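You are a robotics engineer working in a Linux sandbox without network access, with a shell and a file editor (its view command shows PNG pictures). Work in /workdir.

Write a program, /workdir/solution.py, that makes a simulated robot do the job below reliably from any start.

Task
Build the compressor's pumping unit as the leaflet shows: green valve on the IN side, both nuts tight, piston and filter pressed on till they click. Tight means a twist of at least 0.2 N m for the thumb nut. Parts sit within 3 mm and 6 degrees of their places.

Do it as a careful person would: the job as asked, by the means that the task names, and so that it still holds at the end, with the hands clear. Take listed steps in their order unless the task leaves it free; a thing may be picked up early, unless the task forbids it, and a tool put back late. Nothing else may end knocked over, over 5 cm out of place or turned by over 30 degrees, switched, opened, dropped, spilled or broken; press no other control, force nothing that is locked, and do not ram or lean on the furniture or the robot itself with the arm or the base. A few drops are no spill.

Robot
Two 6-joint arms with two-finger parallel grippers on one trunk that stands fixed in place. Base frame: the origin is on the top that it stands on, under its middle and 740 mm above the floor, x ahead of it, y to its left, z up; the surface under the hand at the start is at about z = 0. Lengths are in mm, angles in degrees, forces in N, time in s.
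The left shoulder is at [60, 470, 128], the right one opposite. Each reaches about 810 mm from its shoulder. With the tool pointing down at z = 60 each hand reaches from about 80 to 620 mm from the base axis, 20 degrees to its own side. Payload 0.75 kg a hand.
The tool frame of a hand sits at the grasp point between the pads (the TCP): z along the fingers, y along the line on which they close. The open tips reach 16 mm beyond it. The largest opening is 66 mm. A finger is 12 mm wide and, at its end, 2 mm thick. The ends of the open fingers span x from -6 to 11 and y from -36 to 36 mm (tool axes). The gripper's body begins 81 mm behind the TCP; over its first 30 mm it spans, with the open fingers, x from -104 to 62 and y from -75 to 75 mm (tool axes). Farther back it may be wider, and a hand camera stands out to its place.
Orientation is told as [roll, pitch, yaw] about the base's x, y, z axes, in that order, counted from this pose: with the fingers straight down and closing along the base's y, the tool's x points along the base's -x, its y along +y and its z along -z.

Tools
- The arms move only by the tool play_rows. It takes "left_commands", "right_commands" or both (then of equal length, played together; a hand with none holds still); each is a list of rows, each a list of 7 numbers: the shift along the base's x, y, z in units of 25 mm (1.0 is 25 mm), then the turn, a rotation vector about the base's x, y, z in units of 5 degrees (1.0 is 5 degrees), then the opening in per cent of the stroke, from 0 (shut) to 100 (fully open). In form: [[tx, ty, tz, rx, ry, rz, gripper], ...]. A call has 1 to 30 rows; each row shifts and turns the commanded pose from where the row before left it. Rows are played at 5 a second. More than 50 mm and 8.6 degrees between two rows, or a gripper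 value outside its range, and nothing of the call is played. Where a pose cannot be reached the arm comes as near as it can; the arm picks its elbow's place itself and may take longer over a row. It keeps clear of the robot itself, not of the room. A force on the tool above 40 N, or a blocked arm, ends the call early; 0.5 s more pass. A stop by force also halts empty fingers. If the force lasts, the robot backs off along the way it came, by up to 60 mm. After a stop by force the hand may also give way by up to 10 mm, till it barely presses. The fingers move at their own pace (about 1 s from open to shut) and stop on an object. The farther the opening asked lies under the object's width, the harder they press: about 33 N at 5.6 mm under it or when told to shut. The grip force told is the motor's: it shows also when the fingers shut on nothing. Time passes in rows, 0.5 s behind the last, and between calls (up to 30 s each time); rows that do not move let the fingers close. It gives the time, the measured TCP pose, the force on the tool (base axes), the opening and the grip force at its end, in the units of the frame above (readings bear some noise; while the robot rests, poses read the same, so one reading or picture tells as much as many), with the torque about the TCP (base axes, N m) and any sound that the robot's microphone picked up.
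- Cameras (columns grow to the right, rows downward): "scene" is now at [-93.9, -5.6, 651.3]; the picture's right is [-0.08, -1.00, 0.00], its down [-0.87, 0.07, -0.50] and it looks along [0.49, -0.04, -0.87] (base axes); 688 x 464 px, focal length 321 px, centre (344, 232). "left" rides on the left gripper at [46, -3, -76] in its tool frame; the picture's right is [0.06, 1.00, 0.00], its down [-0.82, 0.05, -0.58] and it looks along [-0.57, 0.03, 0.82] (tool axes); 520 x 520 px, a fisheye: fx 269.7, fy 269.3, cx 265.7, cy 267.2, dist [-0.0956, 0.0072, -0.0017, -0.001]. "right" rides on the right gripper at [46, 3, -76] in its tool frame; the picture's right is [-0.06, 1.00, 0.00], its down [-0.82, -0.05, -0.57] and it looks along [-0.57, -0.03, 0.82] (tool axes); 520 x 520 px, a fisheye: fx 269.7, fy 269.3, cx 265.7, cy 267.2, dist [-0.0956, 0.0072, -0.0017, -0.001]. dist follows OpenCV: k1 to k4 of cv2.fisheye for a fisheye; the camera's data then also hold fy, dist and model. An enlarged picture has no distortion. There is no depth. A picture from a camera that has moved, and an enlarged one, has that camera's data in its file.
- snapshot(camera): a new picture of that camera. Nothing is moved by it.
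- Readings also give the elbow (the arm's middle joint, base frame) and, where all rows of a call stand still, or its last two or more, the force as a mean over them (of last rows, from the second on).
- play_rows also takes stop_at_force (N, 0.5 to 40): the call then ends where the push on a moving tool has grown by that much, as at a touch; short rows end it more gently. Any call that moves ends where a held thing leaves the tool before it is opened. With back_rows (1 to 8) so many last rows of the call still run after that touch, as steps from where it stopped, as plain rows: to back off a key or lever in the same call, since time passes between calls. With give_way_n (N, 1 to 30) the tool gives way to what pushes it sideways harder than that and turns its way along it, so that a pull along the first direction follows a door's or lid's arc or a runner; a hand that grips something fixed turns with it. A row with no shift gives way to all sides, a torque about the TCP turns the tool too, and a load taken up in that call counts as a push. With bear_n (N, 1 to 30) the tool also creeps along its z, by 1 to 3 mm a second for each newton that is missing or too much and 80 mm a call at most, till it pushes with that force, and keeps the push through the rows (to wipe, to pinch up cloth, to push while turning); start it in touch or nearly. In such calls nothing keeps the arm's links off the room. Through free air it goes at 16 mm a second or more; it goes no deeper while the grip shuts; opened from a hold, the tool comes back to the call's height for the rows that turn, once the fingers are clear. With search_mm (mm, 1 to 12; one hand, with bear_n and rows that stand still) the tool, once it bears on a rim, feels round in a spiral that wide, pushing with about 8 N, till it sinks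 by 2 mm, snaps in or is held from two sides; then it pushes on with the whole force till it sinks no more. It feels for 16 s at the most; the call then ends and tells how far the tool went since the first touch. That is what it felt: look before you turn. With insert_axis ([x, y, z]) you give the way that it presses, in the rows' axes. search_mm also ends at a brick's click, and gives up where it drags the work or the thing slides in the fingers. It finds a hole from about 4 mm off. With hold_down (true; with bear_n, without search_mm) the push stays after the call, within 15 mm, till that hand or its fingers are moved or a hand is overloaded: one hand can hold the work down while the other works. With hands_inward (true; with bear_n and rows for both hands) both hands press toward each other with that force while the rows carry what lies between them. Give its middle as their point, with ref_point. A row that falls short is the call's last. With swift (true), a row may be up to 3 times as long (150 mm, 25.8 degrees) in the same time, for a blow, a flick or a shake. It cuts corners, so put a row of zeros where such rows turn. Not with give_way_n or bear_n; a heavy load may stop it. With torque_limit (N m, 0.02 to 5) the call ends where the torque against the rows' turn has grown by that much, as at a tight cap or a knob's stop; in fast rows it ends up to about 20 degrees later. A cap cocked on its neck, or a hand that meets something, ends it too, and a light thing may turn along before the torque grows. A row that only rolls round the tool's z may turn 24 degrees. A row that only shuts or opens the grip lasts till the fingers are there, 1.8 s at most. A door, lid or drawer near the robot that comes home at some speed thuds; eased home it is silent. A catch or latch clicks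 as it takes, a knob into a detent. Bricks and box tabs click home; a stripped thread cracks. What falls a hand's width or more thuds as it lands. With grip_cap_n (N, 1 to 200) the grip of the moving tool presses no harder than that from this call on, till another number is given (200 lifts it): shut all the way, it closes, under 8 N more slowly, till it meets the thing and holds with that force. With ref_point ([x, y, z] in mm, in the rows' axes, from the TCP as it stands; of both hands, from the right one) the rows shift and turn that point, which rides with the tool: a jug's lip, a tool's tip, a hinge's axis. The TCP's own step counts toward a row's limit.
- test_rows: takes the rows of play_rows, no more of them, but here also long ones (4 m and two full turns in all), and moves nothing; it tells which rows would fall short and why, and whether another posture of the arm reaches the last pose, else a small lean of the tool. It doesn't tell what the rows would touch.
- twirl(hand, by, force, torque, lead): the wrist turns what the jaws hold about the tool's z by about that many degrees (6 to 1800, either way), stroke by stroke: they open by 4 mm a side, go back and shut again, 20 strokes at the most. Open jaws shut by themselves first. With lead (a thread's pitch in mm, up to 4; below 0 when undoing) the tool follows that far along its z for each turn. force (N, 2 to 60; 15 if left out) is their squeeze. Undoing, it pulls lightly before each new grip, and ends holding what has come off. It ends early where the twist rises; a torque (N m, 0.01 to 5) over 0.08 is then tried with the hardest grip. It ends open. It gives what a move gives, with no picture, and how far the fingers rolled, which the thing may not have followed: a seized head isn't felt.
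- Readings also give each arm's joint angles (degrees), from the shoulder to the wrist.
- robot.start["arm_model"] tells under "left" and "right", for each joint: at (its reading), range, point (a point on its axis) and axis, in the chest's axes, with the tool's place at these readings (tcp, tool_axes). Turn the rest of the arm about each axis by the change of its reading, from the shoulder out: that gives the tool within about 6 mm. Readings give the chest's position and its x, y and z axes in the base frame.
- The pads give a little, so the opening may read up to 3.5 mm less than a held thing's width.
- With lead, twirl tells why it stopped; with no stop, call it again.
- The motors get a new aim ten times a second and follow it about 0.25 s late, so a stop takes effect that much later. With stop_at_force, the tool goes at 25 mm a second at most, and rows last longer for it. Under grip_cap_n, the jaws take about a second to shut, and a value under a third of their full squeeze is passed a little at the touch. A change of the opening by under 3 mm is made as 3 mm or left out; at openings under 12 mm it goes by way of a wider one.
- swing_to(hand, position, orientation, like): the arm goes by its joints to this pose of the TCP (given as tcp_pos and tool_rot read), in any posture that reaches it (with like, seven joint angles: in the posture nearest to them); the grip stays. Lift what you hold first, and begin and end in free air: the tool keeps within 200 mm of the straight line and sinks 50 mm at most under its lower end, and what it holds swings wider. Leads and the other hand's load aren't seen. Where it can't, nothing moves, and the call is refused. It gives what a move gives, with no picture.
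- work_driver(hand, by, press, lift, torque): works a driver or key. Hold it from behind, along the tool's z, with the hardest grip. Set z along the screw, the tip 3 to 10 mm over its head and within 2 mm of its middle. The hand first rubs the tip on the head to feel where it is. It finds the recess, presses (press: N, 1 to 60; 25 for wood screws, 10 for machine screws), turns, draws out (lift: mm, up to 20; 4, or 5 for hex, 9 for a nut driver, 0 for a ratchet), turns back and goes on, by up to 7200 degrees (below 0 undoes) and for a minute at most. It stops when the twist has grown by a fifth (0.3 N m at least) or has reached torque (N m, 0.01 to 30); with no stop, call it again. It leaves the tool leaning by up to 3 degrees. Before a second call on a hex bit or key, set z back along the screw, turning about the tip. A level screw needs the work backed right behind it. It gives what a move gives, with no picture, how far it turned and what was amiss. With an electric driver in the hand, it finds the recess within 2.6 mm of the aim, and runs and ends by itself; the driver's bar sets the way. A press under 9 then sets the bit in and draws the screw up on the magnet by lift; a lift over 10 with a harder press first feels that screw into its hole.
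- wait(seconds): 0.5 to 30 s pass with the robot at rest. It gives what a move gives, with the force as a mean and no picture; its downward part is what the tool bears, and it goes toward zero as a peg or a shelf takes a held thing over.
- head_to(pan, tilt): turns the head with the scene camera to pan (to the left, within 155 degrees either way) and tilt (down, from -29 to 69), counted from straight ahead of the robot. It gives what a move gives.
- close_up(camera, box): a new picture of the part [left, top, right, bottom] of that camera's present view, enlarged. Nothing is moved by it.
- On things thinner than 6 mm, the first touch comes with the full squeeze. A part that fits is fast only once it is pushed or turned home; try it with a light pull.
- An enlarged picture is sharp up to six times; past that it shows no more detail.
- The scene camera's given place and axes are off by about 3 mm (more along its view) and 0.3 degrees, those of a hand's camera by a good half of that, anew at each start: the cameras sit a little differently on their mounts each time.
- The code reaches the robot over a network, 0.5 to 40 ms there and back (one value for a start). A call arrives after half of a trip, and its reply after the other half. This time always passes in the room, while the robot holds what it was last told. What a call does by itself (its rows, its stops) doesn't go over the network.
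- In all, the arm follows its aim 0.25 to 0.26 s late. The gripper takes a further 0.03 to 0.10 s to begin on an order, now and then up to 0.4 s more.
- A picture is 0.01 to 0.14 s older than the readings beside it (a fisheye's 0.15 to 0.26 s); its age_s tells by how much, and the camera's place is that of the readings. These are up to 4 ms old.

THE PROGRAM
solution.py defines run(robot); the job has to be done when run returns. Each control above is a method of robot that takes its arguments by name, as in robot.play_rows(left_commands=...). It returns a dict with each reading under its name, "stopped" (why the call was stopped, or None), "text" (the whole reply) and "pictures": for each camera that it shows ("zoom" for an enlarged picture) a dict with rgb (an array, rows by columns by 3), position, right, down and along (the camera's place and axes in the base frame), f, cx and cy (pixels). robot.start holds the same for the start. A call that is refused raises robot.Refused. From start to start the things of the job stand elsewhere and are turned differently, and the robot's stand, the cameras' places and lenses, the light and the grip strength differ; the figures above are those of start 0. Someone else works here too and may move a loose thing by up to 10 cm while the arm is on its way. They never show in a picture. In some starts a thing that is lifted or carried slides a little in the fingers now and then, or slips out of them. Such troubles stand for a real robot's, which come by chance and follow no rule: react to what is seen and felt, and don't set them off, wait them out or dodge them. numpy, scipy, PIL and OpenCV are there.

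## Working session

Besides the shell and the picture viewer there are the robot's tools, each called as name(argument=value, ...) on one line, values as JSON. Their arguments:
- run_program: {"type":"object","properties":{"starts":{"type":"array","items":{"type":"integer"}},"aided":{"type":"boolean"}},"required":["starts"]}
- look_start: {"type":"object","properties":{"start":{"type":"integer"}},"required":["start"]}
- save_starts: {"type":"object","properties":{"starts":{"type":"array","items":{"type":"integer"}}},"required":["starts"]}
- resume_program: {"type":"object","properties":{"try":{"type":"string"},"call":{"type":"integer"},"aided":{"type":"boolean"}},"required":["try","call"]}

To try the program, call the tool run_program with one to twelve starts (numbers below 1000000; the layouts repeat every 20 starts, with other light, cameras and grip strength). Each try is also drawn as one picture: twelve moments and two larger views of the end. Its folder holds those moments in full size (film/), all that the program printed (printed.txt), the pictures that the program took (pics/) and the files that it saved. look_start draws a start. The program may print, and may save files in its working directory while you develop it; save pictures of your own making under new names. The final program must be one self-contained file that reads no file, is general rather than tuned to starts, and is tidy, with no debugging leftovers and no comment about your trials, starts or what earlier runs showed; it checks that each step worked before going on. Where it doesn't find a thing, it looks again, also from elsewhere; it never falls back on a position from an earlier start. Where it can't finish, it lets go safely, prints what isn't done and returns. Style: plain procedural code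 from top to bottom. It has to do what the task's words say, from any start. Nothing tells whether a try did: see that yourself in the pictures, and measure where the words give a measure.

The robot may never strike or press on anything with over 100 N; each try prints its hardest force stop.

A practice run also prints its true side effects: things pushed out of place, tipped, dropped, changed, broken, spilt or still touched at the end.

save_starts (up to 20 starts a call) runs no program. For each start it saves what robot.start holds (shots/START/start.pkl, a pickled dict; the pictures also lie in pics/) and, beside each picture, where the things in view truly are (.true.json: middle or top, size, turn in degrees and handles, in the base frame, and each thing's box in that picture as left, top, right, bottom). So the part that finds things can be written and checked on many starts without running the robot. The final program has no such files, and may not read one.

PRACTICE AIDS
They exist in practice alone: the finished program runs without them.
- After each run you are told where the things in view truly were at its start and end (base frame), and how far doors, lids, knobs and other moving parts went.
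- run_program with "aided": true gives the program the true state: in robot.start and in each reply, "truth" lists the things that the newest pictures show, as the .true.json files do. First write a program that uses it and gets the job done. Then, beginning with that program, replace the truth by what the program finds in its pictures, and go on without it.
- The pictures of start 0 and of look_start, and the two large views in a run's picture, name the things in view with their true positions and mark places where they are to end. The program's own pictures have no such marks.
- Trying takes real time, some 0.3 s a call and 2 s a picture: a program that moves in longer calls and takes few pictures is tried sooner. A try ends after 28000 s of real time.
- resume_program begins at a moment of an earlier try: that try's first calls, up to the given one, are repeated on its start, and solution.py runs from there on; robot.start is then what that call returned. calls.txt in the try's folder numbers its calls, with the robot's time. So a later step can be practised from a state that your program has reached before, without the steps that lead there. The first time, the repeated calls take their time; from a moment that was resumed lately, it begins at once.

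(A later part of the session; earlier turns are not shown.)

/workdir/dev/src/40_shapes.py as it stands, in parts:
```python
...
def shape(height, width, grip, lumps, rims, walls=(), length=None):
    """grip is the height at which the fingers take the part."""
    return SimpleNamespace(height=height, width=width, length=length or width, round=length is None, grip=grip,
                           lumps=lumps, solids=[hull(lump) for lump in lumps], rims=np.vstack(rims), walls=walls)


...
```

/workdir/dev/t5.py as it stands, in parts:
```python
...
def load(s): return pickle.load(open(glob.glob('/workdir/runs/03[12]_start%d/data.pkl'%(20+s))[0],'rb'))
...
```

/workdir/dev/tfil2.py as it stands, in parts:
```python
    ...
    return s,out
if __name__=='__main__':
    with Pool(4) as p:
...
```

run_program(starts=[172,173,174,175,176,177,178,179,180,181,182,183])

```text
start 172: the program ran to its end; ended at 1405 s after 850 calls; force stops 0; side effects: none; picture: runs/081_start172/film.png
truly, at the start (base frame, mm): cylinder liner middle [340.0, 179.0, 25.0], turned 129.0 degrees; finned cylinder middle [34.0, 152.0, 23.0], turned 146.0 degrees; valve plate middle [306.0, 14.0, 5.0], turned -53.0 degrees; inlet valve middle [72.0, -225.0, 10.0], turned 147.0 degrees; outlet valve middle [236.0, -330.0, 10.0], turned 52.0 degrees; cylinder head middle [193.0, -175.0, 18.0], turned 81.0 degrees; black spacer middle [312.0, -329.0, 4.0], turned -62.0 degrees; black spacer middle [127.0, -271.0, 4.0], turned 87.0 degrees; piston middle [177.0, 224.0, 14.0], turned 130.0 degrees; thumb nut middle [72.0, -37.0, 7.0], turned -20.0 degrees; thumb nut middle [42.0, -104.0, 7.0], turned 43.0 degrees; intake filter middle [315.0, -168.0, 15.0], turned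 7.0 degrees; regulator bonnet middle [255.0, 620.0, 32.0], turned -90.0 degrees; pressure gauge middle [140.0, 623.0, 43.0], turned -90.0 degrees; valve plunger middle [230.0, 750.0, 25.0], turned -90.0 degrees; wooden stand middle [140.0, 675.0, 11.0], turned -90.0 degrees
truly, at the end (base frame, mm): finned cylinder middle [182.0, 16.0, 89.0], turned -93.0 degrees; valve plate middle [181.0, 15.0, 117.0], turned -93.0 degrees; cylinder head middle [182.0, 16.0, 140.0], turned 87.0 degrees; thumb nut middle [180.0, -18.0, 160.0], turned 56.0 degrees; thumb nut middle [184.0, 49.0, 160.0], turned 89.0 degrees; intake filter middle [182.0, 16.0, 168.0], turned -122.0 degrees; regulator bonnet middle [255.0, 620.0, 32.0], turned -90.0 degrees; pressure gauge middle [140.0, 623.0, 43.0], turned -90.0 degrees; wooden stand middle [140.0, 675.0, 11.0], turned -90.0 degrees
Trouble with the piston: the valve plate is not where it was

start 173: the program ran to its end; ended at 1383 s after 810 calls; force stops 0; side effects: none; picture: runs/081_start173/film.png
truly, at the start (base frame, mm): cylinder liner middle [411.0, 257.0, 25.0], turned 23.0 degrees; finned cylinder middle [332.0, 213.0, 23.0], turned 87.0 degrees; valve plate middle [218.0, 304.0, 5.0], turned -126.0 degrees; inlet valve middle [231.0, -209.0, 10.0], turned 56.0 degrees; outlet valve middle [392.0, 3.0, 10.0], turned 92.0 degrees; cylinder head middle [184.0, -97.0, 18.0], turned -174.0 degrees; black spacer middle [174.0, -25.0, 4.0], turned -75.0 degrees; black spacer middle [220.0, -342.0, 4.0], turned 28.0 degrees; piston middle [338.0, -118.0, 14.0], turned -57.0 degrees; thumb nut middle [381.0, -287.0, 7.0], turned 25.0 degrees; thumb nut middle [84.0, -187.0, 7.0], turned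 168.0 degrees; intake filter middle [315.0, -183.0, 15.0], turned 29.0 degrees; pump crankcase middle [280.0, 30.0, 81.0], turned -90.0 degrees; leaflet middle [604.0, 18.0, 133.0], turned -88.0 degrees
truly, at the end (base frame, mm): finned cylinder middle [259.0, 16.0, 89.0], turned 90.0 degrees; valve plate middle [259.0, 14.0, 117.0], turned -90.0 degrees; cylinder head middle [259.0, 14.0, 140.0], turned 90.0 degrees; black spacer middle [260.0, 48.0, 150.0], turned -16.0 degrees; thumb nut middle [260.0, 49.0, 160.0], turned 58.0 degrees; thumb nut middle [260.0, -19.0, 160.0], turned 163.0 degrees; intake filter middle [259.0, 14.0, 168.0], turned -17.0 degrees; pressure gauge middle [240.0, 673.0, 43.0], turned -90.0 degrees; regulator bonnet middle [355.0, 670.0, 32.0], turned -90.0 degrees; wooden stand middle [240.0, 725.0, 11.0], turned -90.0 degrees; blue coupler middle [240.0, 777.0, 34.0], turned -90.0 degrees; valve plunger middle [330.0, 800.0, 25.0], turned -90.0 degrees

start 174: the program ran to its end; ended at 1336 s after 771 calls; force stops 0; side effects: none; picture: runs/081_start174/film.png
truly, at the start (base frame, mm): cylinder liner middle [471.0, 250.0, 25.0], turned 35.0 degrees; finned cylinder middle [356.0, 258.0, 23.0], turned -150.0 degrees; valve plate middle [456.0, 130.0, 5.0], turned -79.0 degrees; inlet valve middle [480.0, 39.0, 10.0], turned -82.0 degrees; outlet valve middle [293.0, -167.0, 10.0], turned -102.0 degrees; cylinder head middle [399.0, -288.0, 18.0], turned 164.0 degrees; black spacer middle [133.0, -261.0, 4.0], turned -141.0 degrees; black spacer middle [210.0, -160.0, 4.0], turned 36.0 degrees; piston middle [255.0, 155.0, 14.0], turned 67.0 degrees; thumb nut middle [488.0, -33.0, 7.0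], turned 127.0 degrees; thumb nut middle [295.0, -249.0, 7.0], turned -123.0 degrees; intake filter middle [460.0, -108.0, 15.0], turned 101.0 degrees; pump crankcase middle [330.0, 30.0, 81.0], turned -90.0 degrees; leaflet middle [648.0, -26.0, 133.0], turned -86.0 degrees
truly, at the end (base frame, mm): finned cylinder middle [316.0, 31.0, 89.0], turned -92.0 degrees; valve plate middle [316.0, 30.0, 117.0], turned -92.0 degrees; cylinder head middle [316.0, 29.0, 140.0], turned -92.0 degrees; black spacer middle [315.0, -4.0, 150.0], turned -160.0 degrees; thumb nut middle [318.0, 64.0, 160.0], turned -156.0 degrees; thumb nut middle [315.0, -4.0, 160.0], turned -74.0 degrees; intake filter middle [316.0, 29.0, 168.0], turned -109.0 degrees; pressure gauge middle [290.0, 673.0, 43.0], turned -90.0 degrees; regulator bonnet middle [405.0, 670.0, 32.0], turned -90.0 degrees; wooden stand middle [290.0, 725.0, 11.0], turned -90.0 degrees; blue coupler middle [290.0, 777.0, 34.0], turned -90.0 degrees; valve plunger middle [380.0, 800.0, 25.0], turned -90.0 degrees

start 175: the program ran to its end; ended at 1252 s after 757 calls; force stops 0; side effects: none; picture: runs/081_start175/film.png
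truly, at the start (base frame, mm): cylinder liner middle [274.0, 287.0, 25.0], turned 38.0 degrees; finned cylinder middle [317.0, 185.0, 23.0], turned 43.0 degrees; valve plate middle [66.0, 139.0, 5.0], turned -50.0 degrees; inlet valve middle [233.0, -250.0, 10.0], turned 170.0 degrees; outlet valve middle [116.0, -248.0, 10.0], turned 106.0 degrees; cylinder head middle [351.0, -14.0, 18.0], turned 113.0 degrees; black spacer middle [109.0, -85.0, 4.0], turned -85.0 degrees; black spacer middle [330.0, -155.0, 4.0], turned -50.0 degrees; piston middle [215.0, 176.0, 14.0], turned -110.0 degrees; thumb nut middle [114.0, 37.0, 7.0], turned 53.0 degrees; thumb nut middle [324.0, -290.0, 7.0], turned 162.0 degrees; intake filter middle [250.0, -185.0, 15.0], turned -100.0 degrees; pump crankcase middle [230.0, 30.0, 81.0], turned -90.0 degrees; leaflet middle [550.0, -52.0, 133.0], turned -81.0 degrees
truly, at the end (base frame, mm): finned cylinder middle [223.0, -8.0, 89.0], turned -92.0 degrees; valve plate middle [222.0, -8.0, 117.0], turned 88.0 degrees; cylinder head middle [223.0, -9.0, 140.0], turned 88.0 degrees; thumb nut middle [222.0, -42.0, 160.0], turned -173.0 degrees; thumb nut middle [224.0, 26.0, 160.0], turned -34.0 degrees; intake filter middle [223.0, -9.0, 168.0], turned 42.0 degrees; pressure gauge middle [190.0, 673.0, 43.0], turned -90.0 degrees; regulator bonnet middle [305.0, 670.0, 32.0], turned -90.0 degrees; wooden stand middle [190.0, 725.0, 11.0], turned -90.0 degrees; valve plunger middle [280.0, 800.0, 25.0], turned -90.0 degrees
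Trouble with the liner: the liner is not where it was

start 176: the program ran to its end; ended at 1555 s after 963 calls; force stops 0; side effects: none; picture: runs/081_start176/film.png
truly, at the start (base frame, mm): cylinder liner middle [323.0, 9.0, 25.0], turned 162.0 degrees; finned cylinder middle [251.0, 224.0, 23.0], turned -154.0 degrees; valve plate middle [47.0, 313.0, 5.0], turned -65.0 degrees; inlet valve middle [295.0, -266.0, 10.0], turned 86.0 degrees; outlet valve middle [245.0, -187.0, 10.0], turned 111.0 degrees; cylinder head middle [179.0, -220.0, 18.0], turned 87.0 degrees; black spacer middle [71.0, -181.0, 4.0], turned -66.0 degrees; black spacer middle [267.0, -19.0, 4.0], turned 127.0 degrees; piston middle [157.0, 229.0, 14.0], turned 173.0 degrees; thumb nut middle [151.0, -374.0, 7.0], turned 149.0 degrees; thumb nut middle [-48.0, -273.0, 7.0], turned -54.0 degrees; intake filter middle [2.0, -138.0, 15.0], turned -78.0 degrees; regulator bonnet middle [255.0, 620.0, 32.0], turned -90.0 degrees; pressure gauge middle [140.0, 623.0, 43.0], turned -90.0 degrees; valve plunger middle [230.0, 750.0, 25.0], turned -90.0 degrees; wooden stand middle [140.0, 675.0, 11.0], turned -90.0 degrees
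truly, at the end (base frame, mm): finned cylinder middle [172.0, -30.0, 89.0], turned 86.0 degrees; valve plate middle [173.0, -29.0, 117.0], turned 86.0 degrees; cylinder head middle [172.0, -30.0, 140.0], turned 86.0 degrees; black spacer middle [169.0, -62.0, 150.0], turned 2.0 degrees; black spacer middle [174.0, 4.0, 150.0], turned 136.0 degrees; thumb nut middle [175.0, 5.0, 160.0], turned 75.0 degrees; thumb nut middle [170.0, -63.0, 160.0], turned 114.0 degrees; intake filter middle [172.0, -30.0, 168.0], turned 5.0 degrees; regulator bonnet middle [255.0, 620.0, 32.0], turned -90.0 degrees; pressure gauge middle [140.0, 623.0, 43.0], turned -90.0 degrees; wooden stand middle [140.0, 675.0, 11.0], turned -90.0 degrees; valve plunger middle [230.0, 750.0, 25.0], turned -90.0 degrees
Trouble with the finned cylinder: stopped in row 4 (left hand): the held thing left the tool; the commanded pose i
Trouble with the green valve: the green valve is not where it was

start 177: the program ran to its end; ended at 1260 s after 712 calls; force stops 0; side effects: none; picture: runs/081_start177/film.png
truly, at the start (base frame, mm): cylinder liner middle [117.0, 104.0, 25.0], turned 48.0 degrees; finned cylinder middle [266.0, 470.0, 23.0], turned 118.0 degrees; valve plate middle [258.0, 303.0, 5.0], turned -86.0 degrees; inlet valve middle [460.0, 16.0, 10.0], turned -37.0 degrees; outlet valve middle [395.0, 187.0, 10.0], turned -126.0 degrees; cylinder head middle [146.0, -122.0, 18.0], turned 23.0 degrees; black spacer middle [387.0, 29.0, 4.0], turned 58.0 degrees; black spacer middle [427.0, -89.0, 4.0], turned 132.0 degrees; piston middle [362.0, 471.0, 14.0], turned 20.0 degrees; thumb nut middle [138.0, -259.0, 7.0], turned -49.0 degrees; thumb nut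 middle [157.0, 10.0, 7.0], turned 5.0 degrees; intake filter middle [361.0, -65.0, 15.0], turned -20.0 degrees; pump crankcase middle [280.0, 80.0, 81.0], turned -90.0 degrees; leaflet middle [601.0, 153.0, 133.0], turned -88.0 degrees
truly, at the end (base frame, mm): finned cylinder middle [270.0, 81.0, 89.0], turned 89.0 degrees; valve plate middle [270.0, 81.0, 117.0], turned -91.0 degrees; cylinder head middle [269.0, 79.0, 140.0], turned -91.0 degrees; thumb nut middle [269.0, 46.0, 160.0], turned 57.0 degrees; thumb nut middle [271.0, 114.0, 160.0], turned 98.0 degrees; intake filter middle [269.0, 79.0, 168.0], turned -77.0 degrees; regulator bonnet middle [355.0, 720.0, 32.0], turned -90.0 degrees; wooden stand middle [240.0, 775.0, 11.0], turned -90.0 degrees
Trouble with the liner: the liner is not where it was

start 178: the program ran to its end; ended at 1414 s after 819 calls; force stops 0; side effects: none; picture: runs/081_start178/film.png
truly, at the start (base frame, mm): cylinder liner middle [84.0, 37.0, 25.0], turned -87.0 degrees; finned cylinder middle [93.0, 185.0, 23.0], turned 96.0 degrees; valve plate middle [231.0, 248.0, 5.0], turned 70.0 degrees; inlet valve middle [254.0, 0.0, 10.0], turned -16.0 degrees; outlet valve middle [339.0, -258.0, 10.0], turned 56.0 degrees; cylinder head middle [236.0, -521.0, 18.0], turned -145.0 degrees; black spacer middle [391.0, -375.0, 4.0], turned -178.0 degrees; black spacer middle [259.0, -430.0, 4.0], turned 147.0 degrees; piston middle [338.0, 2.0, 14.0], turned 85.0 degrees; thumb nut middle [313.0, -301.0, 7.0], turned 90.0 degrees; thumb nut middle [351.0, -167.0, 7.0], turned -18.0 degrees; intake filter middle [175.0, -390.0, 15.0], turned -47.0 degrees; regulator bonnet middle [305.0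, 520.0, 32.0], turned -90.0 degrees; pressure gauge middle [190.0, 523.0, 43.0], turned -90.0 degrees; valve plunger middle [280.0, 650.0, 25.0], turned -90.0 degrees; blue coupler middle [190.0, 627.0, 34.0], turned -90.0 degrees
truly, at the end (base frame, mm): cylinder liner middle [219.0, -119.0, 87.0], turned -34.0 degrees; finned cylinder middle [219.0, -120.0, 89.0], turned 88.0 degrees; valve plate middle [219.0, -118.0, 117.0], turned 89.0 degrees; cylinder head middle [219.0, -119.0, 140.0], turned -91.0 degrees; black spacer middle [219.0, -153.0, 150.0], turned -165.0 degrees; piston middle [219.0, -119.0, 86.0], turned 99.0 degrees; thumb nut middle [220.0, -85.0, 160.0], turned -121.0 degrees; thumb nut middle [219.0, -153.0, 160.0], turned 103.0 degrees; intake filter middle [219.0, -119.0, 168.0], turned -178.0 degrees; pressure gauge middle [190.0, 523.0, 43.0], turned -90.0 degrees; regulator bonnet middle [305.0, 520.0, 32.0], turned -90.0 degrees; blue coupler middle [190.0, 627.0, 34.0], turned -90.0 degrees; wooden stand middle [190.0, 575.0, 11.0], turned -90.0 degrees; valve plunger middle [280.0, 650.0, 25.0], turned -90.0 degrees; leaflet middle [535.0, -197.0, 133.0], turned -84.0 degrees; regulator block middle [210.0, 800.0, 19.0], turned -90.0 degrees
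Trouble with the liner: the liner is not where it was
Trouble with the finned cylinder: the hand cannot get to its place

start 179: the program ran to its end; ended at 1516 s after 989 calls; force stops 0; side effects: none; picture: runs/081_start179/film.png
truly, at the start (base frame, mm): cylinder liner middle [288.0, 286.0, 25.0], turned -62.0 degrees; finned cylinder middle [-16.0, 222.0, 23.0], turned -126.0 degrees; valve plate middle [288.0, 166.0, 5.0], turned -61.0 degrees; inlet valve middle [291.0, 67.0, 10.0], turned 35.0 degrees; outlet valve middle [333.0, -274.0, 10.0], turned -98.0 degrees; cylinder head middle [-6.0, -273.0, 18.0], turned 128.0 degrees; black spacer middle [304.0, -88.0, 4.0], turned -131.0 degrees; black spacer middle [438.0, -157.0, 4.0], turned 95.0 degrees; piston middle [119.0, 233.0, 14.0], turned 62.0 degrees; thumb nut middle [269.0, -311.0, 7.0], turned -152.0 degrees; thumb nut middle [84.0, -90.0, 7.0], turned -168.0 degrees; intake filter middle [396.0, -241.0, 15.0], turned 69.0 degrees; leaflet middle [487.0, 116.0, 133.0], turned -84.0 degrees; pump crankcase middle [180.0, -20.0, 81.0], turned -90.0 degrees
truly, at the end (base frame, mm): finned cylinder middle [170.0, -21.0, 89.0], turned -92.0 degrees; valve plate middle [170.0, -22.0, 117.0], turned -91.0 degrees; cylinder head middle [170.0, -21.0, 140.0], turned 89.0 degrees; black spacer middle [171.0, 12.0, 150.0], turned 167.0 degrees; black spacer middle [170.0, -56.0, 150.0], turned 129.0 degrees; thumb nut middle [171.0, 12.0, 160.0], turned 137.0 degrees; thumb nut middle [169.0, -56.0, 160.0], turned -92.0 degrees; intake filter middle [170.0, -21.0, 168.0], turned -89.0 degrees; regulator bonnet middle [255.0, 620.0, 32.0], turned -90.0 degrees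; pressure gauge middle [140.0, 623.0, 43.0], turned -90.0 degrees; wooden stand middle [140.0, 675.0, 11.0], turned -90.0 degrees

start 180: the program ran to its end; ended at 1298 s after 776 calls; force stops 0; side effects: none; picture: runs/081_start180/film.png
truly, at the start (base frame, mm): cylinder liner middle [447.0, 167.0, 25.0], turned 58.0 degrees; finned cylinder middle [386.0, 326.0, 23.0], turned 18.0 degrees; valve plate middle [451.0, -27.0, 5.0], turned -94.0 degrees; inlet valve middle [116.0, -75.0, 10.0], turned 42.0 degrees; outlet valve middle [219.0, -205.0, 10.0], turned -43.0 degrees; cylinder head middle [205.0, -332.0, 18.0], turned -13.0 degrees; black spacer middle [298.0, -91.0, 4.0], turned -96.0 degrees; black spacer middle [463.0, -229.0, 4.0], turned -155.0 degrees; piston middle [268.0, 235.0, 14.0], turned 77.0 degrees; thumb nut middle [272.0, -201.0, 7.0], turned 159.0 degrees; thumb nut middle [211.0, -28.0, 7.0], turned -103.0 degrees; intake filter middle [203.0, -82.0, 15.0], turned -14.0 degrees; pump crankcase middle [330.0, 30.0, 81.0], turned -90.0 degrees; leaflet middle [626.0, 60.0, 133.0], turned -97.0 degrees
truly, at the end (base frame, mm): finned cylinder middle [315.0, 24.0, 89.0], turned 85.0 degrees; valve plate middle [315.0, 23.0, 117.0], turned -95.0 degrees; cylinder head middle [315.0, 23.0, 140.0], turned 85.0 degrees; black spacer middle [312.0, -11.0, 150.0], turned -72.0 degrees; thumb nut middle [312.0, -11.0, 160.0], turned -139.0 degrees; thumb nut middle [318.0, 57.0, 160.0], turned 85.0 degrees; intake filter middle [315.0, 23.0, 168.0], turned 54.0 degrees; pressure gauge middle [290.0, 673.0, 43.0], turned -90.0 degrees; regulator bonnet middle [405.0, 670.0, 32.0], turned -90.0 degrees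; wooden stand middle [290.0, 725.0, 11.0], turned -90.0 degrees; blue coupler middle [290.0, 777.0, 34.0], turned -90.0 degrees; valve plunger middle [380.0, 800.0, 25.0], turned -90.0 degrees

start 181: the program ran to its end; ended at 1332 s after 772 calls; force stops 0; side effects: none; picture: runs/081_start181/film.png
truly, at the start (base frame, mm): cylinder liner middle [87.0, 198.0, 25.0], turned -176.0 degrees; finned cylinder middle [393.0, 225.0, 23.0], turned -110.0 degrees; valve plate middle [259.0, 354.0, 5.0], turned 2.0 degrees; inlet valve middle [202.0, -225.0, 10.0], turned 93.0 degrees; outlet valve middle [391.0, -127.0, 10.0], turned -68.0 degrees; cylinder head middle [420.0, -9.0, 18.0], turned 176.0 degrees; black spacer middle [432.0, -102.0, 4.0], turned -64.0 degrees; black spacer middle [387.0, 61.0, 4.0], turned 120.0 degrees; piston middle [423.0, 367.0, 14.0], turned 152.0 degrees; thumb nut middle [298.0, -59.0, 7.0], turned 39.0 degrees; thumb nut middle [373.0, -171.0, 7.0], turned -155.0 degrees; intake filter middle [337.0, -261.0, 15.0], turned 168.0 degrees; pump crankcase middle [280.0, 80.0, 81.0], turned -90.0 degrees; leaflet middle [605.0, 98.0, 133.0], turned -97.0 degrees
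truly, at the end (base frame, mm): finned cylinder middle [268.0, 80.0, 89.0], turned -91.0 degrees; valve plate middle [268.0, 80.0, 117.0], turned -91.0 degrees; cylinder head middle [268.0, 78.0, 140.0], turned -91.0 degrees; thumb nut middle [269.0, 113.0, 160.0], turned 176.0 degrees; thumb nut middle [268.0, 45.0, 160.0], turned 53.0 degrees; intake filter middle [268.0, 78.0, 168.0], turned 46.0 degrees; pressure gauge middle [240.0, 723.0, 43.0], turned -90.0 degrees; regulator bonnet middle [355.0, 720.0, 32.0], turned -90.0 degrees; wooden stand middle [240.0, 775.0, 11.0], turned -90.0 degrees; blue coupler middle [240.0, 827.0, 34.0], turned -90.0 degrees
Trouble with the nut: the nut is not where it was

start 182: the program ran to its end; ended at 1325 s after 783 calls; force stops 0; side effects: none; picture: runs/081_start182/film.png
truly, at the start (base frame, mm): cylinder liner middle [489.0, 392.0, 25.0], turned -88.0 degrees; finned cylinder middle [390.0, 205.0, 23.0], turned -82.0 degrees; valve plate middle [153.0, 148.0, 5.0], turned 59.0 degrees; inlet valve middle [413.0, -306.0, 10.0], turned -2.0 degrees; outlet valve middle [193.0, -193.0, 10.0], turned 13.0 degrees; cylinder head middle [83.0, -112.0, 18.0], turned -165.0 degrees; black spacer middle [108.0, -285.0, 4.0], turned -126.0 degrees; black spacer middle [352.0, -63.0, 4.0], turned -128.0 degrees; piston middle [185.0, 313.0, 14.0], turned -134.0 degrees; thumb nut middle [433.0, -79.0, 7.0], turned 150.0 degrees; thumb nut middle [334.0, -200.0, 7.0], turned 130.0 degrees; intake filter middle [94.0, 28.0, 15.0], turned 36.0 degrees; pump crankcase middle [280.0, 80.0, 81.0], turned -90.0 degrees; leaflet middle [574.0, -41.0, 133.0], turned -87.0 degrees
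truly, at the end (base frame, mm): finned cylinder middle [267.0, 83.0, 89.0], turned -92.0 degrees; valve plate middle [267.0, 82.0, 117.0], turned 88.0 degrees; cylinder head middle [267.0, 82.0, 140.0], turned 88.0 degrees; thumb nut middle [268.0, 117.0, 160.0], turned -54.0 degrees; thumb nut middle [267.0, 49.0, 160.0], turned -89.0 degrees; intake filter middle [267.0, 82.0, 168.0], turned 156.0 degrees; pressure gauge middle [240.0, 723.0, 43.0], turned -90.0 degrees; regulator bonnet middle [355.0, 720.0, 32.0], turned -90.0 degrees; wooden stand middle [240.0, 775.0, 11.0], turned -90.0 degrees
Trouble with the piston: the piston is not where it was
Trouble with the valve plate: stopped in row 6 (left hand): the held thing left the tool; the commanded pose i
Trouble with the valve plate: the valve plate is not on the pump

start 183: the program ran to its end; ended at 1177 s after 698 calls; force stops 0; side effects: none; picture: runs/081_start183/film.png
truly, at the start (base frame, mm): cylinder liner middle [251.0, 226.0, 25.0], turned -49.0 degrees; finned cylinder middle [359.0, 438.0, 23.0], turned -170.0 degrees; valve plate middle [219.0, 361.0, 5.0], turned 59.0 degrees; inlet valve middle [132.0, -100.0, 10.0], turned 164.0 degrees; outlet valve middle [269.0, -163.0, 10.0], turned -118.0 degrees; cylinder head middle [91.0, -210.0, 18.0], turned 157.0 degrees; black spacer middle [325.0, -279.0, 4.0], turned 143.0 degrees; black spacer middle [348.0, -73.0, 4.0], turned 167.0 degrees; piston middle [325.0, 269.0, 14.0], turned 48.0 degrees; thumb nut middle [232.0, -66.0, 7.0], turned 81.0 degrees; thumb nut middle [410.0, -1.0, 7.0], turned 142.0 degrees; intake filter middle [183.0, -180.0, 15.0], turned 172.0 degrees; pump crankcase middle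 [280.0, 80.0, 81.0], turned -90.0 degrees; leaflet middle [576.0, 172.0, 133.0], turned -92.0 degrees
truly, at the end (base frame, mm): finned cylinder middle [268.0, 82.0, 89.0], turned 89.0 degrees; valve plate middle [268.0, 81.0, 117.0], turned 89.0 degrees; cylinder head middle [268.0, 81.0, 140.0], turned 89.0 degrees; thumb nut middle [269.0, 116.0, 160.0], turned -140.0 degrees; thumb nut middle [268.0, 48.0, 160.0], turned -96.0 degrees; intake filter middle [268.0, 81.0, 168.0], turned 43.0 degrees; pressure gauge middle [240.0, 723.0, 43.0], turned -90.0 degrees; regulator bonnet middle [355.0, 720.0, 32.0], turned -90.0 degrees; wooden stand middle [240.0, 775.0, 11.0], turned -90.0 degrees; blue coupler middle [240.0, 827.0, 34.0], turned -90.0 degrees
Trouble with the liner: the liner is not where it was
Trouble with the valve plate: the valve plate does not sit on its place
```

```bash
cd /workdir; cmp solution.py dev/solution_081.py && echo same; ls runs/081_start183; head -c 1500 runs/081_start183/calls.txt; echo; tail -n 12 runs/081_start183/calls.txt | cut -c1-300; grep -c -i -E "click|snap" runs/081_*/calls.txt
```

```text
same
calls.txt
film
film.png
pics
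printed.txt
solution.py
1 4.3 s play_rows
2 7.9 s play_rows
3 9.1 s head_to
4 9.1 s snapshot
5 9.1 s close_up
6 9.1 s close_up
7 9.2 s close_up
8 9.2 s close_up
9 9.2 s close_up
10 9.2 s close_up
11 12.3 s play_rows
12 12.3 s snapshot
13 17.1 s play_rows
14 17.1 s snapshot
15 21.0 s play_rows
16 21.0 s snapshot
17 22.2 s close_up
18 25.9 s play_rows
19 25.9 s snapshot
20 31.1 s play_rows
21 31.1 s snapshot
22 34.7 s play_rows
23 37.0 s play_rows
24 37.1 s snapshot
25 42.0 s play_rows
26 42.0 s snapshot
27 46.1 s play_rows
28 46.1 s snapshot
29 47.3 s close_up
30 51.0 s play_rows
31 51.0 s snapshot
32 56.2 s play_rows
33 56.2 s snapshot
34 59.9 s play_rows
35 89.9 s test_rows
36 92.0 s play_rows
37 95.6 s play_rows
38 95.6 s snapshot
39 96.3 s close_up
40 98.0 s play_rows
41 99.4 s play_rows
42 100.5 s play_rows
43 102.4 s play_rows
44 104.6 s play_rows
45 107.0 s play_rows
46 108.1 s play_rows
47 108.1 s snapshot
48 109.1 s close_up
49 109.2 s close_up
50 111.7 s play_rows
51 113.0 s play_rows
52 114.1 s play_rows
53 115.4 s play_rows
54 116.3 s play_rows
55 117.2 s play_rows
56 118.1 s play_rows
57 119.0 s play_rows
58 121.5 s play_rows
59 121.8 s test_rows
60 122.8 s play_rows
61 124.1 s play_rows
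62 125.2 s play_rows
63 125.2 s snapshot
64 126.4 s close_up
65 128.0 s play_rows
66 130.5 s play_rows
67 131.9 s play_rows
68 133.0 s play_rows
69 133.9 s play_rows
70 135.6 s play_rows
71 137.9 s play_rows
72 139.4 s play_rows
73 139.4 s close_up
74 142.7 s test_rows
75 144.5 s play_rows
76 146.8 s pla
687 1162.1 s play_rows
688 1163.4 s play_rows
689 1164.5 s play_rows
690 1165.4 s play_rows
691 1167.2 s play_rows
692 1168.5 s play_rows
693 1170.0 s play_rows
694 1170.0 s close_up
695 1170.8 s play_rows
696 1172.3 s play_rows
697 1175.9 s play_rows
698 1177.0 s play_rows
runs/081_start172/calls.txt:45
runs/081_start173/calls.txt:38
runs/081_start174/calls.txt:38
runs/081_start175/calls.txt:44
runs/081_start176/calls.txt:48
runs/081_start177/calls.txt:41
runs/081_start178/calls.txt:45
runs/081_start179/calls.txt:41
runs/081_start180/calls.txt:39
runs/081_start181/calls.txt:43
runs/081_start182/calls.txt:48
runs/081_start183/calls.txt:42
```

View /workdir/runs/081_start183/film.png

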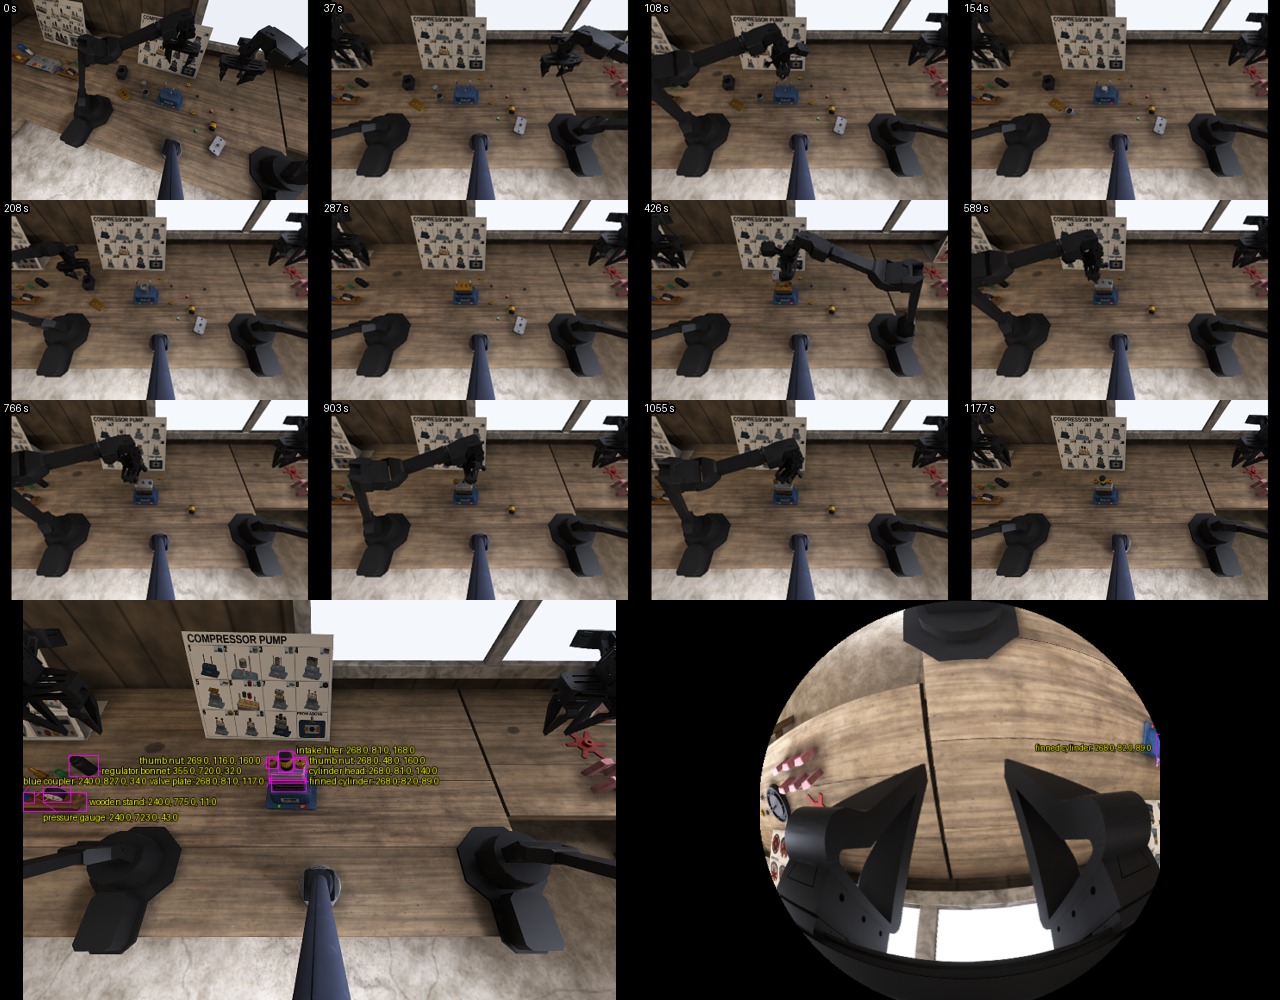

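```bash
cd /workdir; cat > dev/valves.py <<'EOF'
import glob,cv2,numpy as np,os,json
from multiprocessing import Pool
def best(s):
    d='runs/081_start%d/pics'%s; c=[]
    for f in sorted(glob.glob(d+'/*_zoom.png'),key=lambda f:int(os.path.basename(f).split('_')[0])):
        im=cv2.imread(f); h=cv2.cvtColor(im,cv2.COLOR_BGR2HSV); H,S,V=[h[...,k].astype(int) for k in range(3)]
        g=((H>45)&(H<90)&(S>110)&(V>35)); r=(((H<6)|(H>172))&(S>130)&(V>40)); b=((H>95)&(H<120)&(S>80))
        n=lambda m:(cv2.connectedComponentsWithStats(cv2.morphologyEx(m.astype(np.uint8),cv2.MORPH_OPEN,np.ones((3,3))))[2][1:,4]>60).sum()
        if b.mean()>0.02 and n(g)>=2 and n(r)>=2: c.append((min(g.sum(),r.sum()),f))
    if not c: return np.zeros((330,330,3),np.uint8)
    f=max(c)[1]; im=cv2.imread(f); k=330/max(im.shape[:2]); im=cv2.resize(im,None,fx=k,fy=k,interpolation=cv2.INTER_AREA)
    o=np.zeros((330,330,3),np.uint8); o[:im.shape[0],:im.shape[1]]=(255*(im/255.)**.7).astype(np.uint8)[:330,:330]
    cv2.putText(o,'%d %s'%(s,os.path.basename(f)[:-9]),(4,18),0,.6,(0,255,255),2); return o
if __name__=='__main__':
    with Pool(4) as p: t=p.map(best,range(172,184))
    cv2.imwrite('valves081.png',np.vstack([np.hstack(t[i:i+4]) for i in (0,4,8)]))
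EOF
python3 dev/valves.py; for s in $(seq 172 183); do echo "== $s: $(grep -c 'Not done' runs/081_start$s/printed.txt) not done; $(grep -c Trouble runs/081_start$s/printed.txt) troubles"; done
```

```text
== 172: 0 not done; 1 troubles
== 173: 0 not done; 0 troubles
== 174: 0 not done; 0 troubles
== 175: 0 not done; 1 troubles
== 176: 0 not done; 2 troubles
== 177: 0 not done; 1 troubles
== 178: 0 not done; 2 troubles
== 179: 0 not done; 0 troubles
== 180: 0 not done; 0 troubles
== 181: 0 not done; 1 troubles
== 182: 0 not done; 3 troubles
== 183: 0 not done; 2 troubles
```

View /workdir/valves081.png

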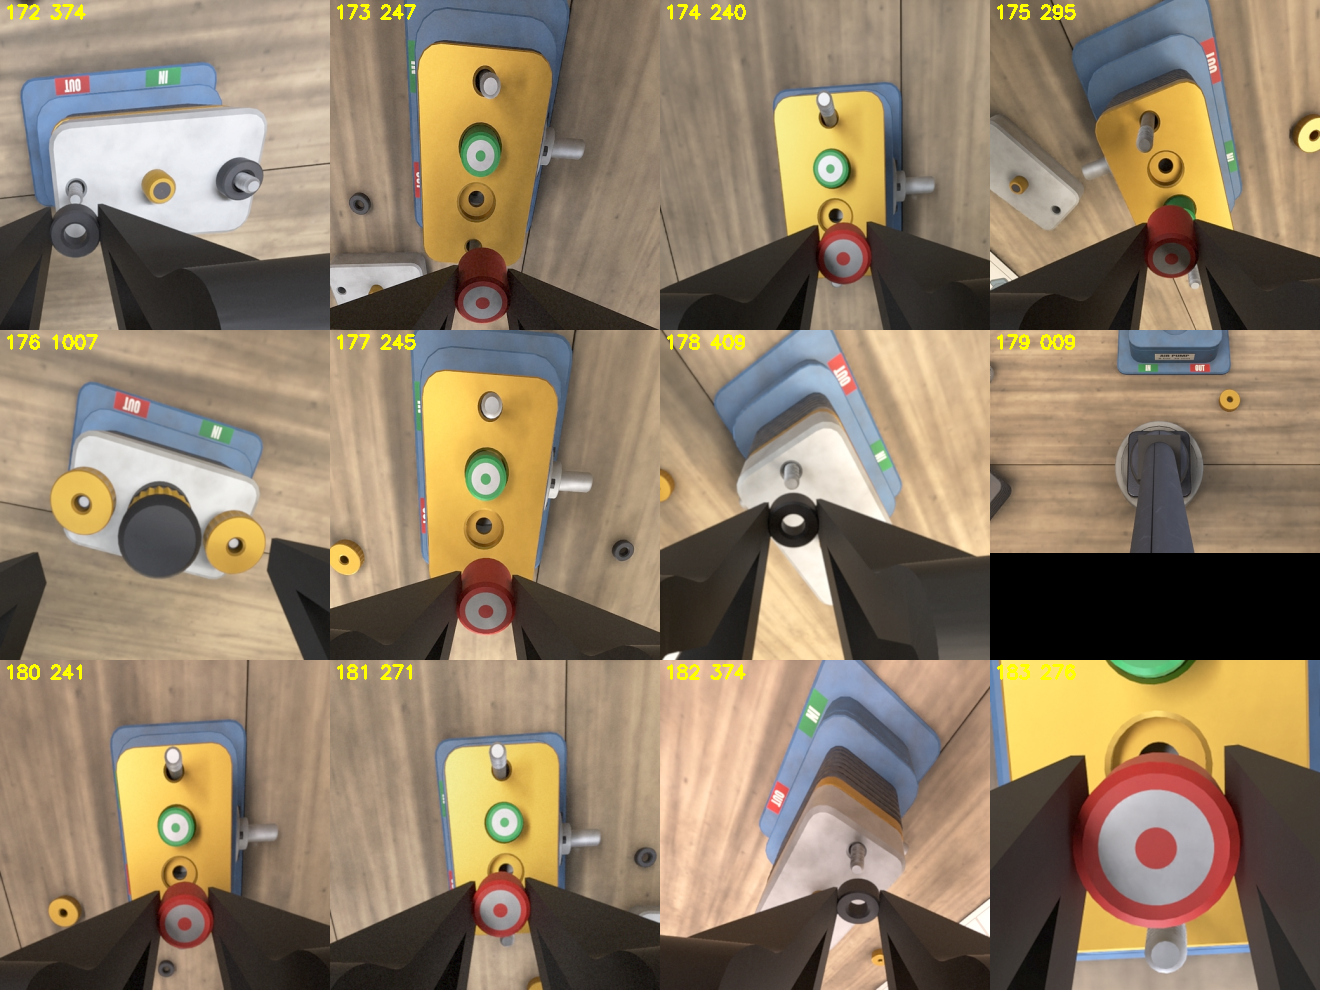

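```bash
cd /workdir; cat > dev/valves.py <<'EOF'
import glob,cv2,numpy as np,os,json
from multiprocessing import Pool
END={172:(182,16),173:(259,14),174:(316,30),175:(222,-8),176:(172,-30),177:(270,81),178:(219,-119),179:(170,-21),180:(315,23),181:(268,80),182:(267,82),183:(268,81)}
def flat(f,c,z,hx,hy,k):
    p=json.load(open(f[:-4]+'.json')); im=cv2.imread(f)
    x,y=np.meshgrid(c[0]+np.arange(hx,-hx,-1/k),c[1]+np.arange(hy,-hy,-1/k),indexing='ij')
    d=np.dstack([x,y,0*x+z])-p['position']; a=d@p['along']
    u=(p['cx']+p['f']*(d@p['right'])/a).astype(np.float32); v=(p['cy']+p['f']*(d@p['down'])/a).astype(np.float32)
    return cv2.remap(im,u,v,cv2.INTER_LINEAR),p
def masks(im):
    h=cv2.cvtColor(im,cv2.COLOR_BGR2HSV); H,S,V=[h[...,k].astype(int) for k in range(3)]
    return ((H>45)&(H<90)&(S>90)&(V>35)),(((H<6)|(H>172))&(S>120)&(V>40)),((H>15)&(H<32)&(S>150))
def best(s):
    fs=sorted(glob.glob('runs/081_start%d/pics/*_zoom.png'%s),key=lambda f:int(os.path.basename(f).split('_')[0])); A=[];B=[]
    for f in fs:
        p=json.load(open(f[:-4]+'.json'))
        if p['position'][2]>500:
            if len(B)<6:
                im,_=flat(f,(END[s][0]-30,END[s][1]),7,35,80,2); g,r,_=masks(im); B.append((min(g.sum(),r.sum()),f,im))
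        elif np.hypot(*(np.array(p['position'][:2])-END[s]))<130:
            im,_=flat(f,END[s],134,40,80,2); g,r,o=masks(im)
            if min(g.sum(),r.sum())>150 and o.sum()>300: A.append((0,f,im))
    a=A[-1][2] if A else np.zeros((160,320,3),np.uint8); b=max(B,key=lambda t:t[0])[2]
    o=(255*(np.vstack([a,b])/255.)**.7).astype(np.uint8).copy(); cv2.putText(o,str(s),(4,18),0,.6,(0,255,255),2); return o
if __name__=='__main__':
    with Pool(4) as p: t=p.map(best,range(172,184))
    cv2.imwrite('valves081b.png',np.vstack([np.hstack(t[i:i+4]) for i in (0,4,8)]))
EOF
python3 dev/valves.py
```

```text
(no output)
```

View /workdir/valves081b.png

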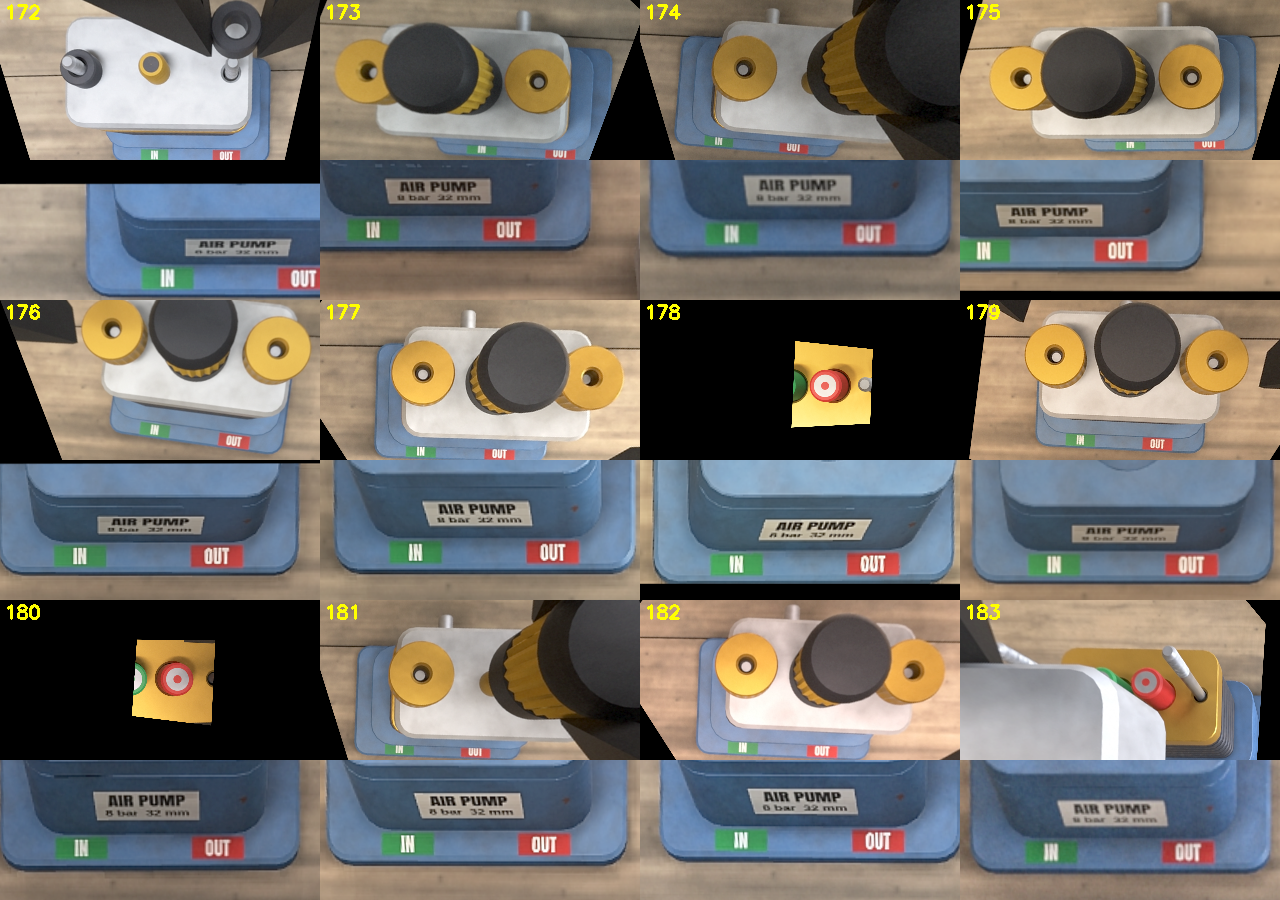

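```bash
cd /workdir; sed -i 's/im,_=flat(f,END\[s\],134,40,80,2); g,r,o=masks(im)/im,_=flat(f,END[s],134,40,80,2); g,r,o=masks(im[45:115,70:250]); r=r[:,:]; o=o*(p["position"][2]<290)/; s/o.sum()>300: A.append((0,f,im))/o.sum()>1500: A.append((0,f,im))/; s/min(g.sum(),r.sum())>150/min(g.sum(),r.sum())>40/' dev/valves.py; python3 dev/valves.py
```

```text
(no output)
```

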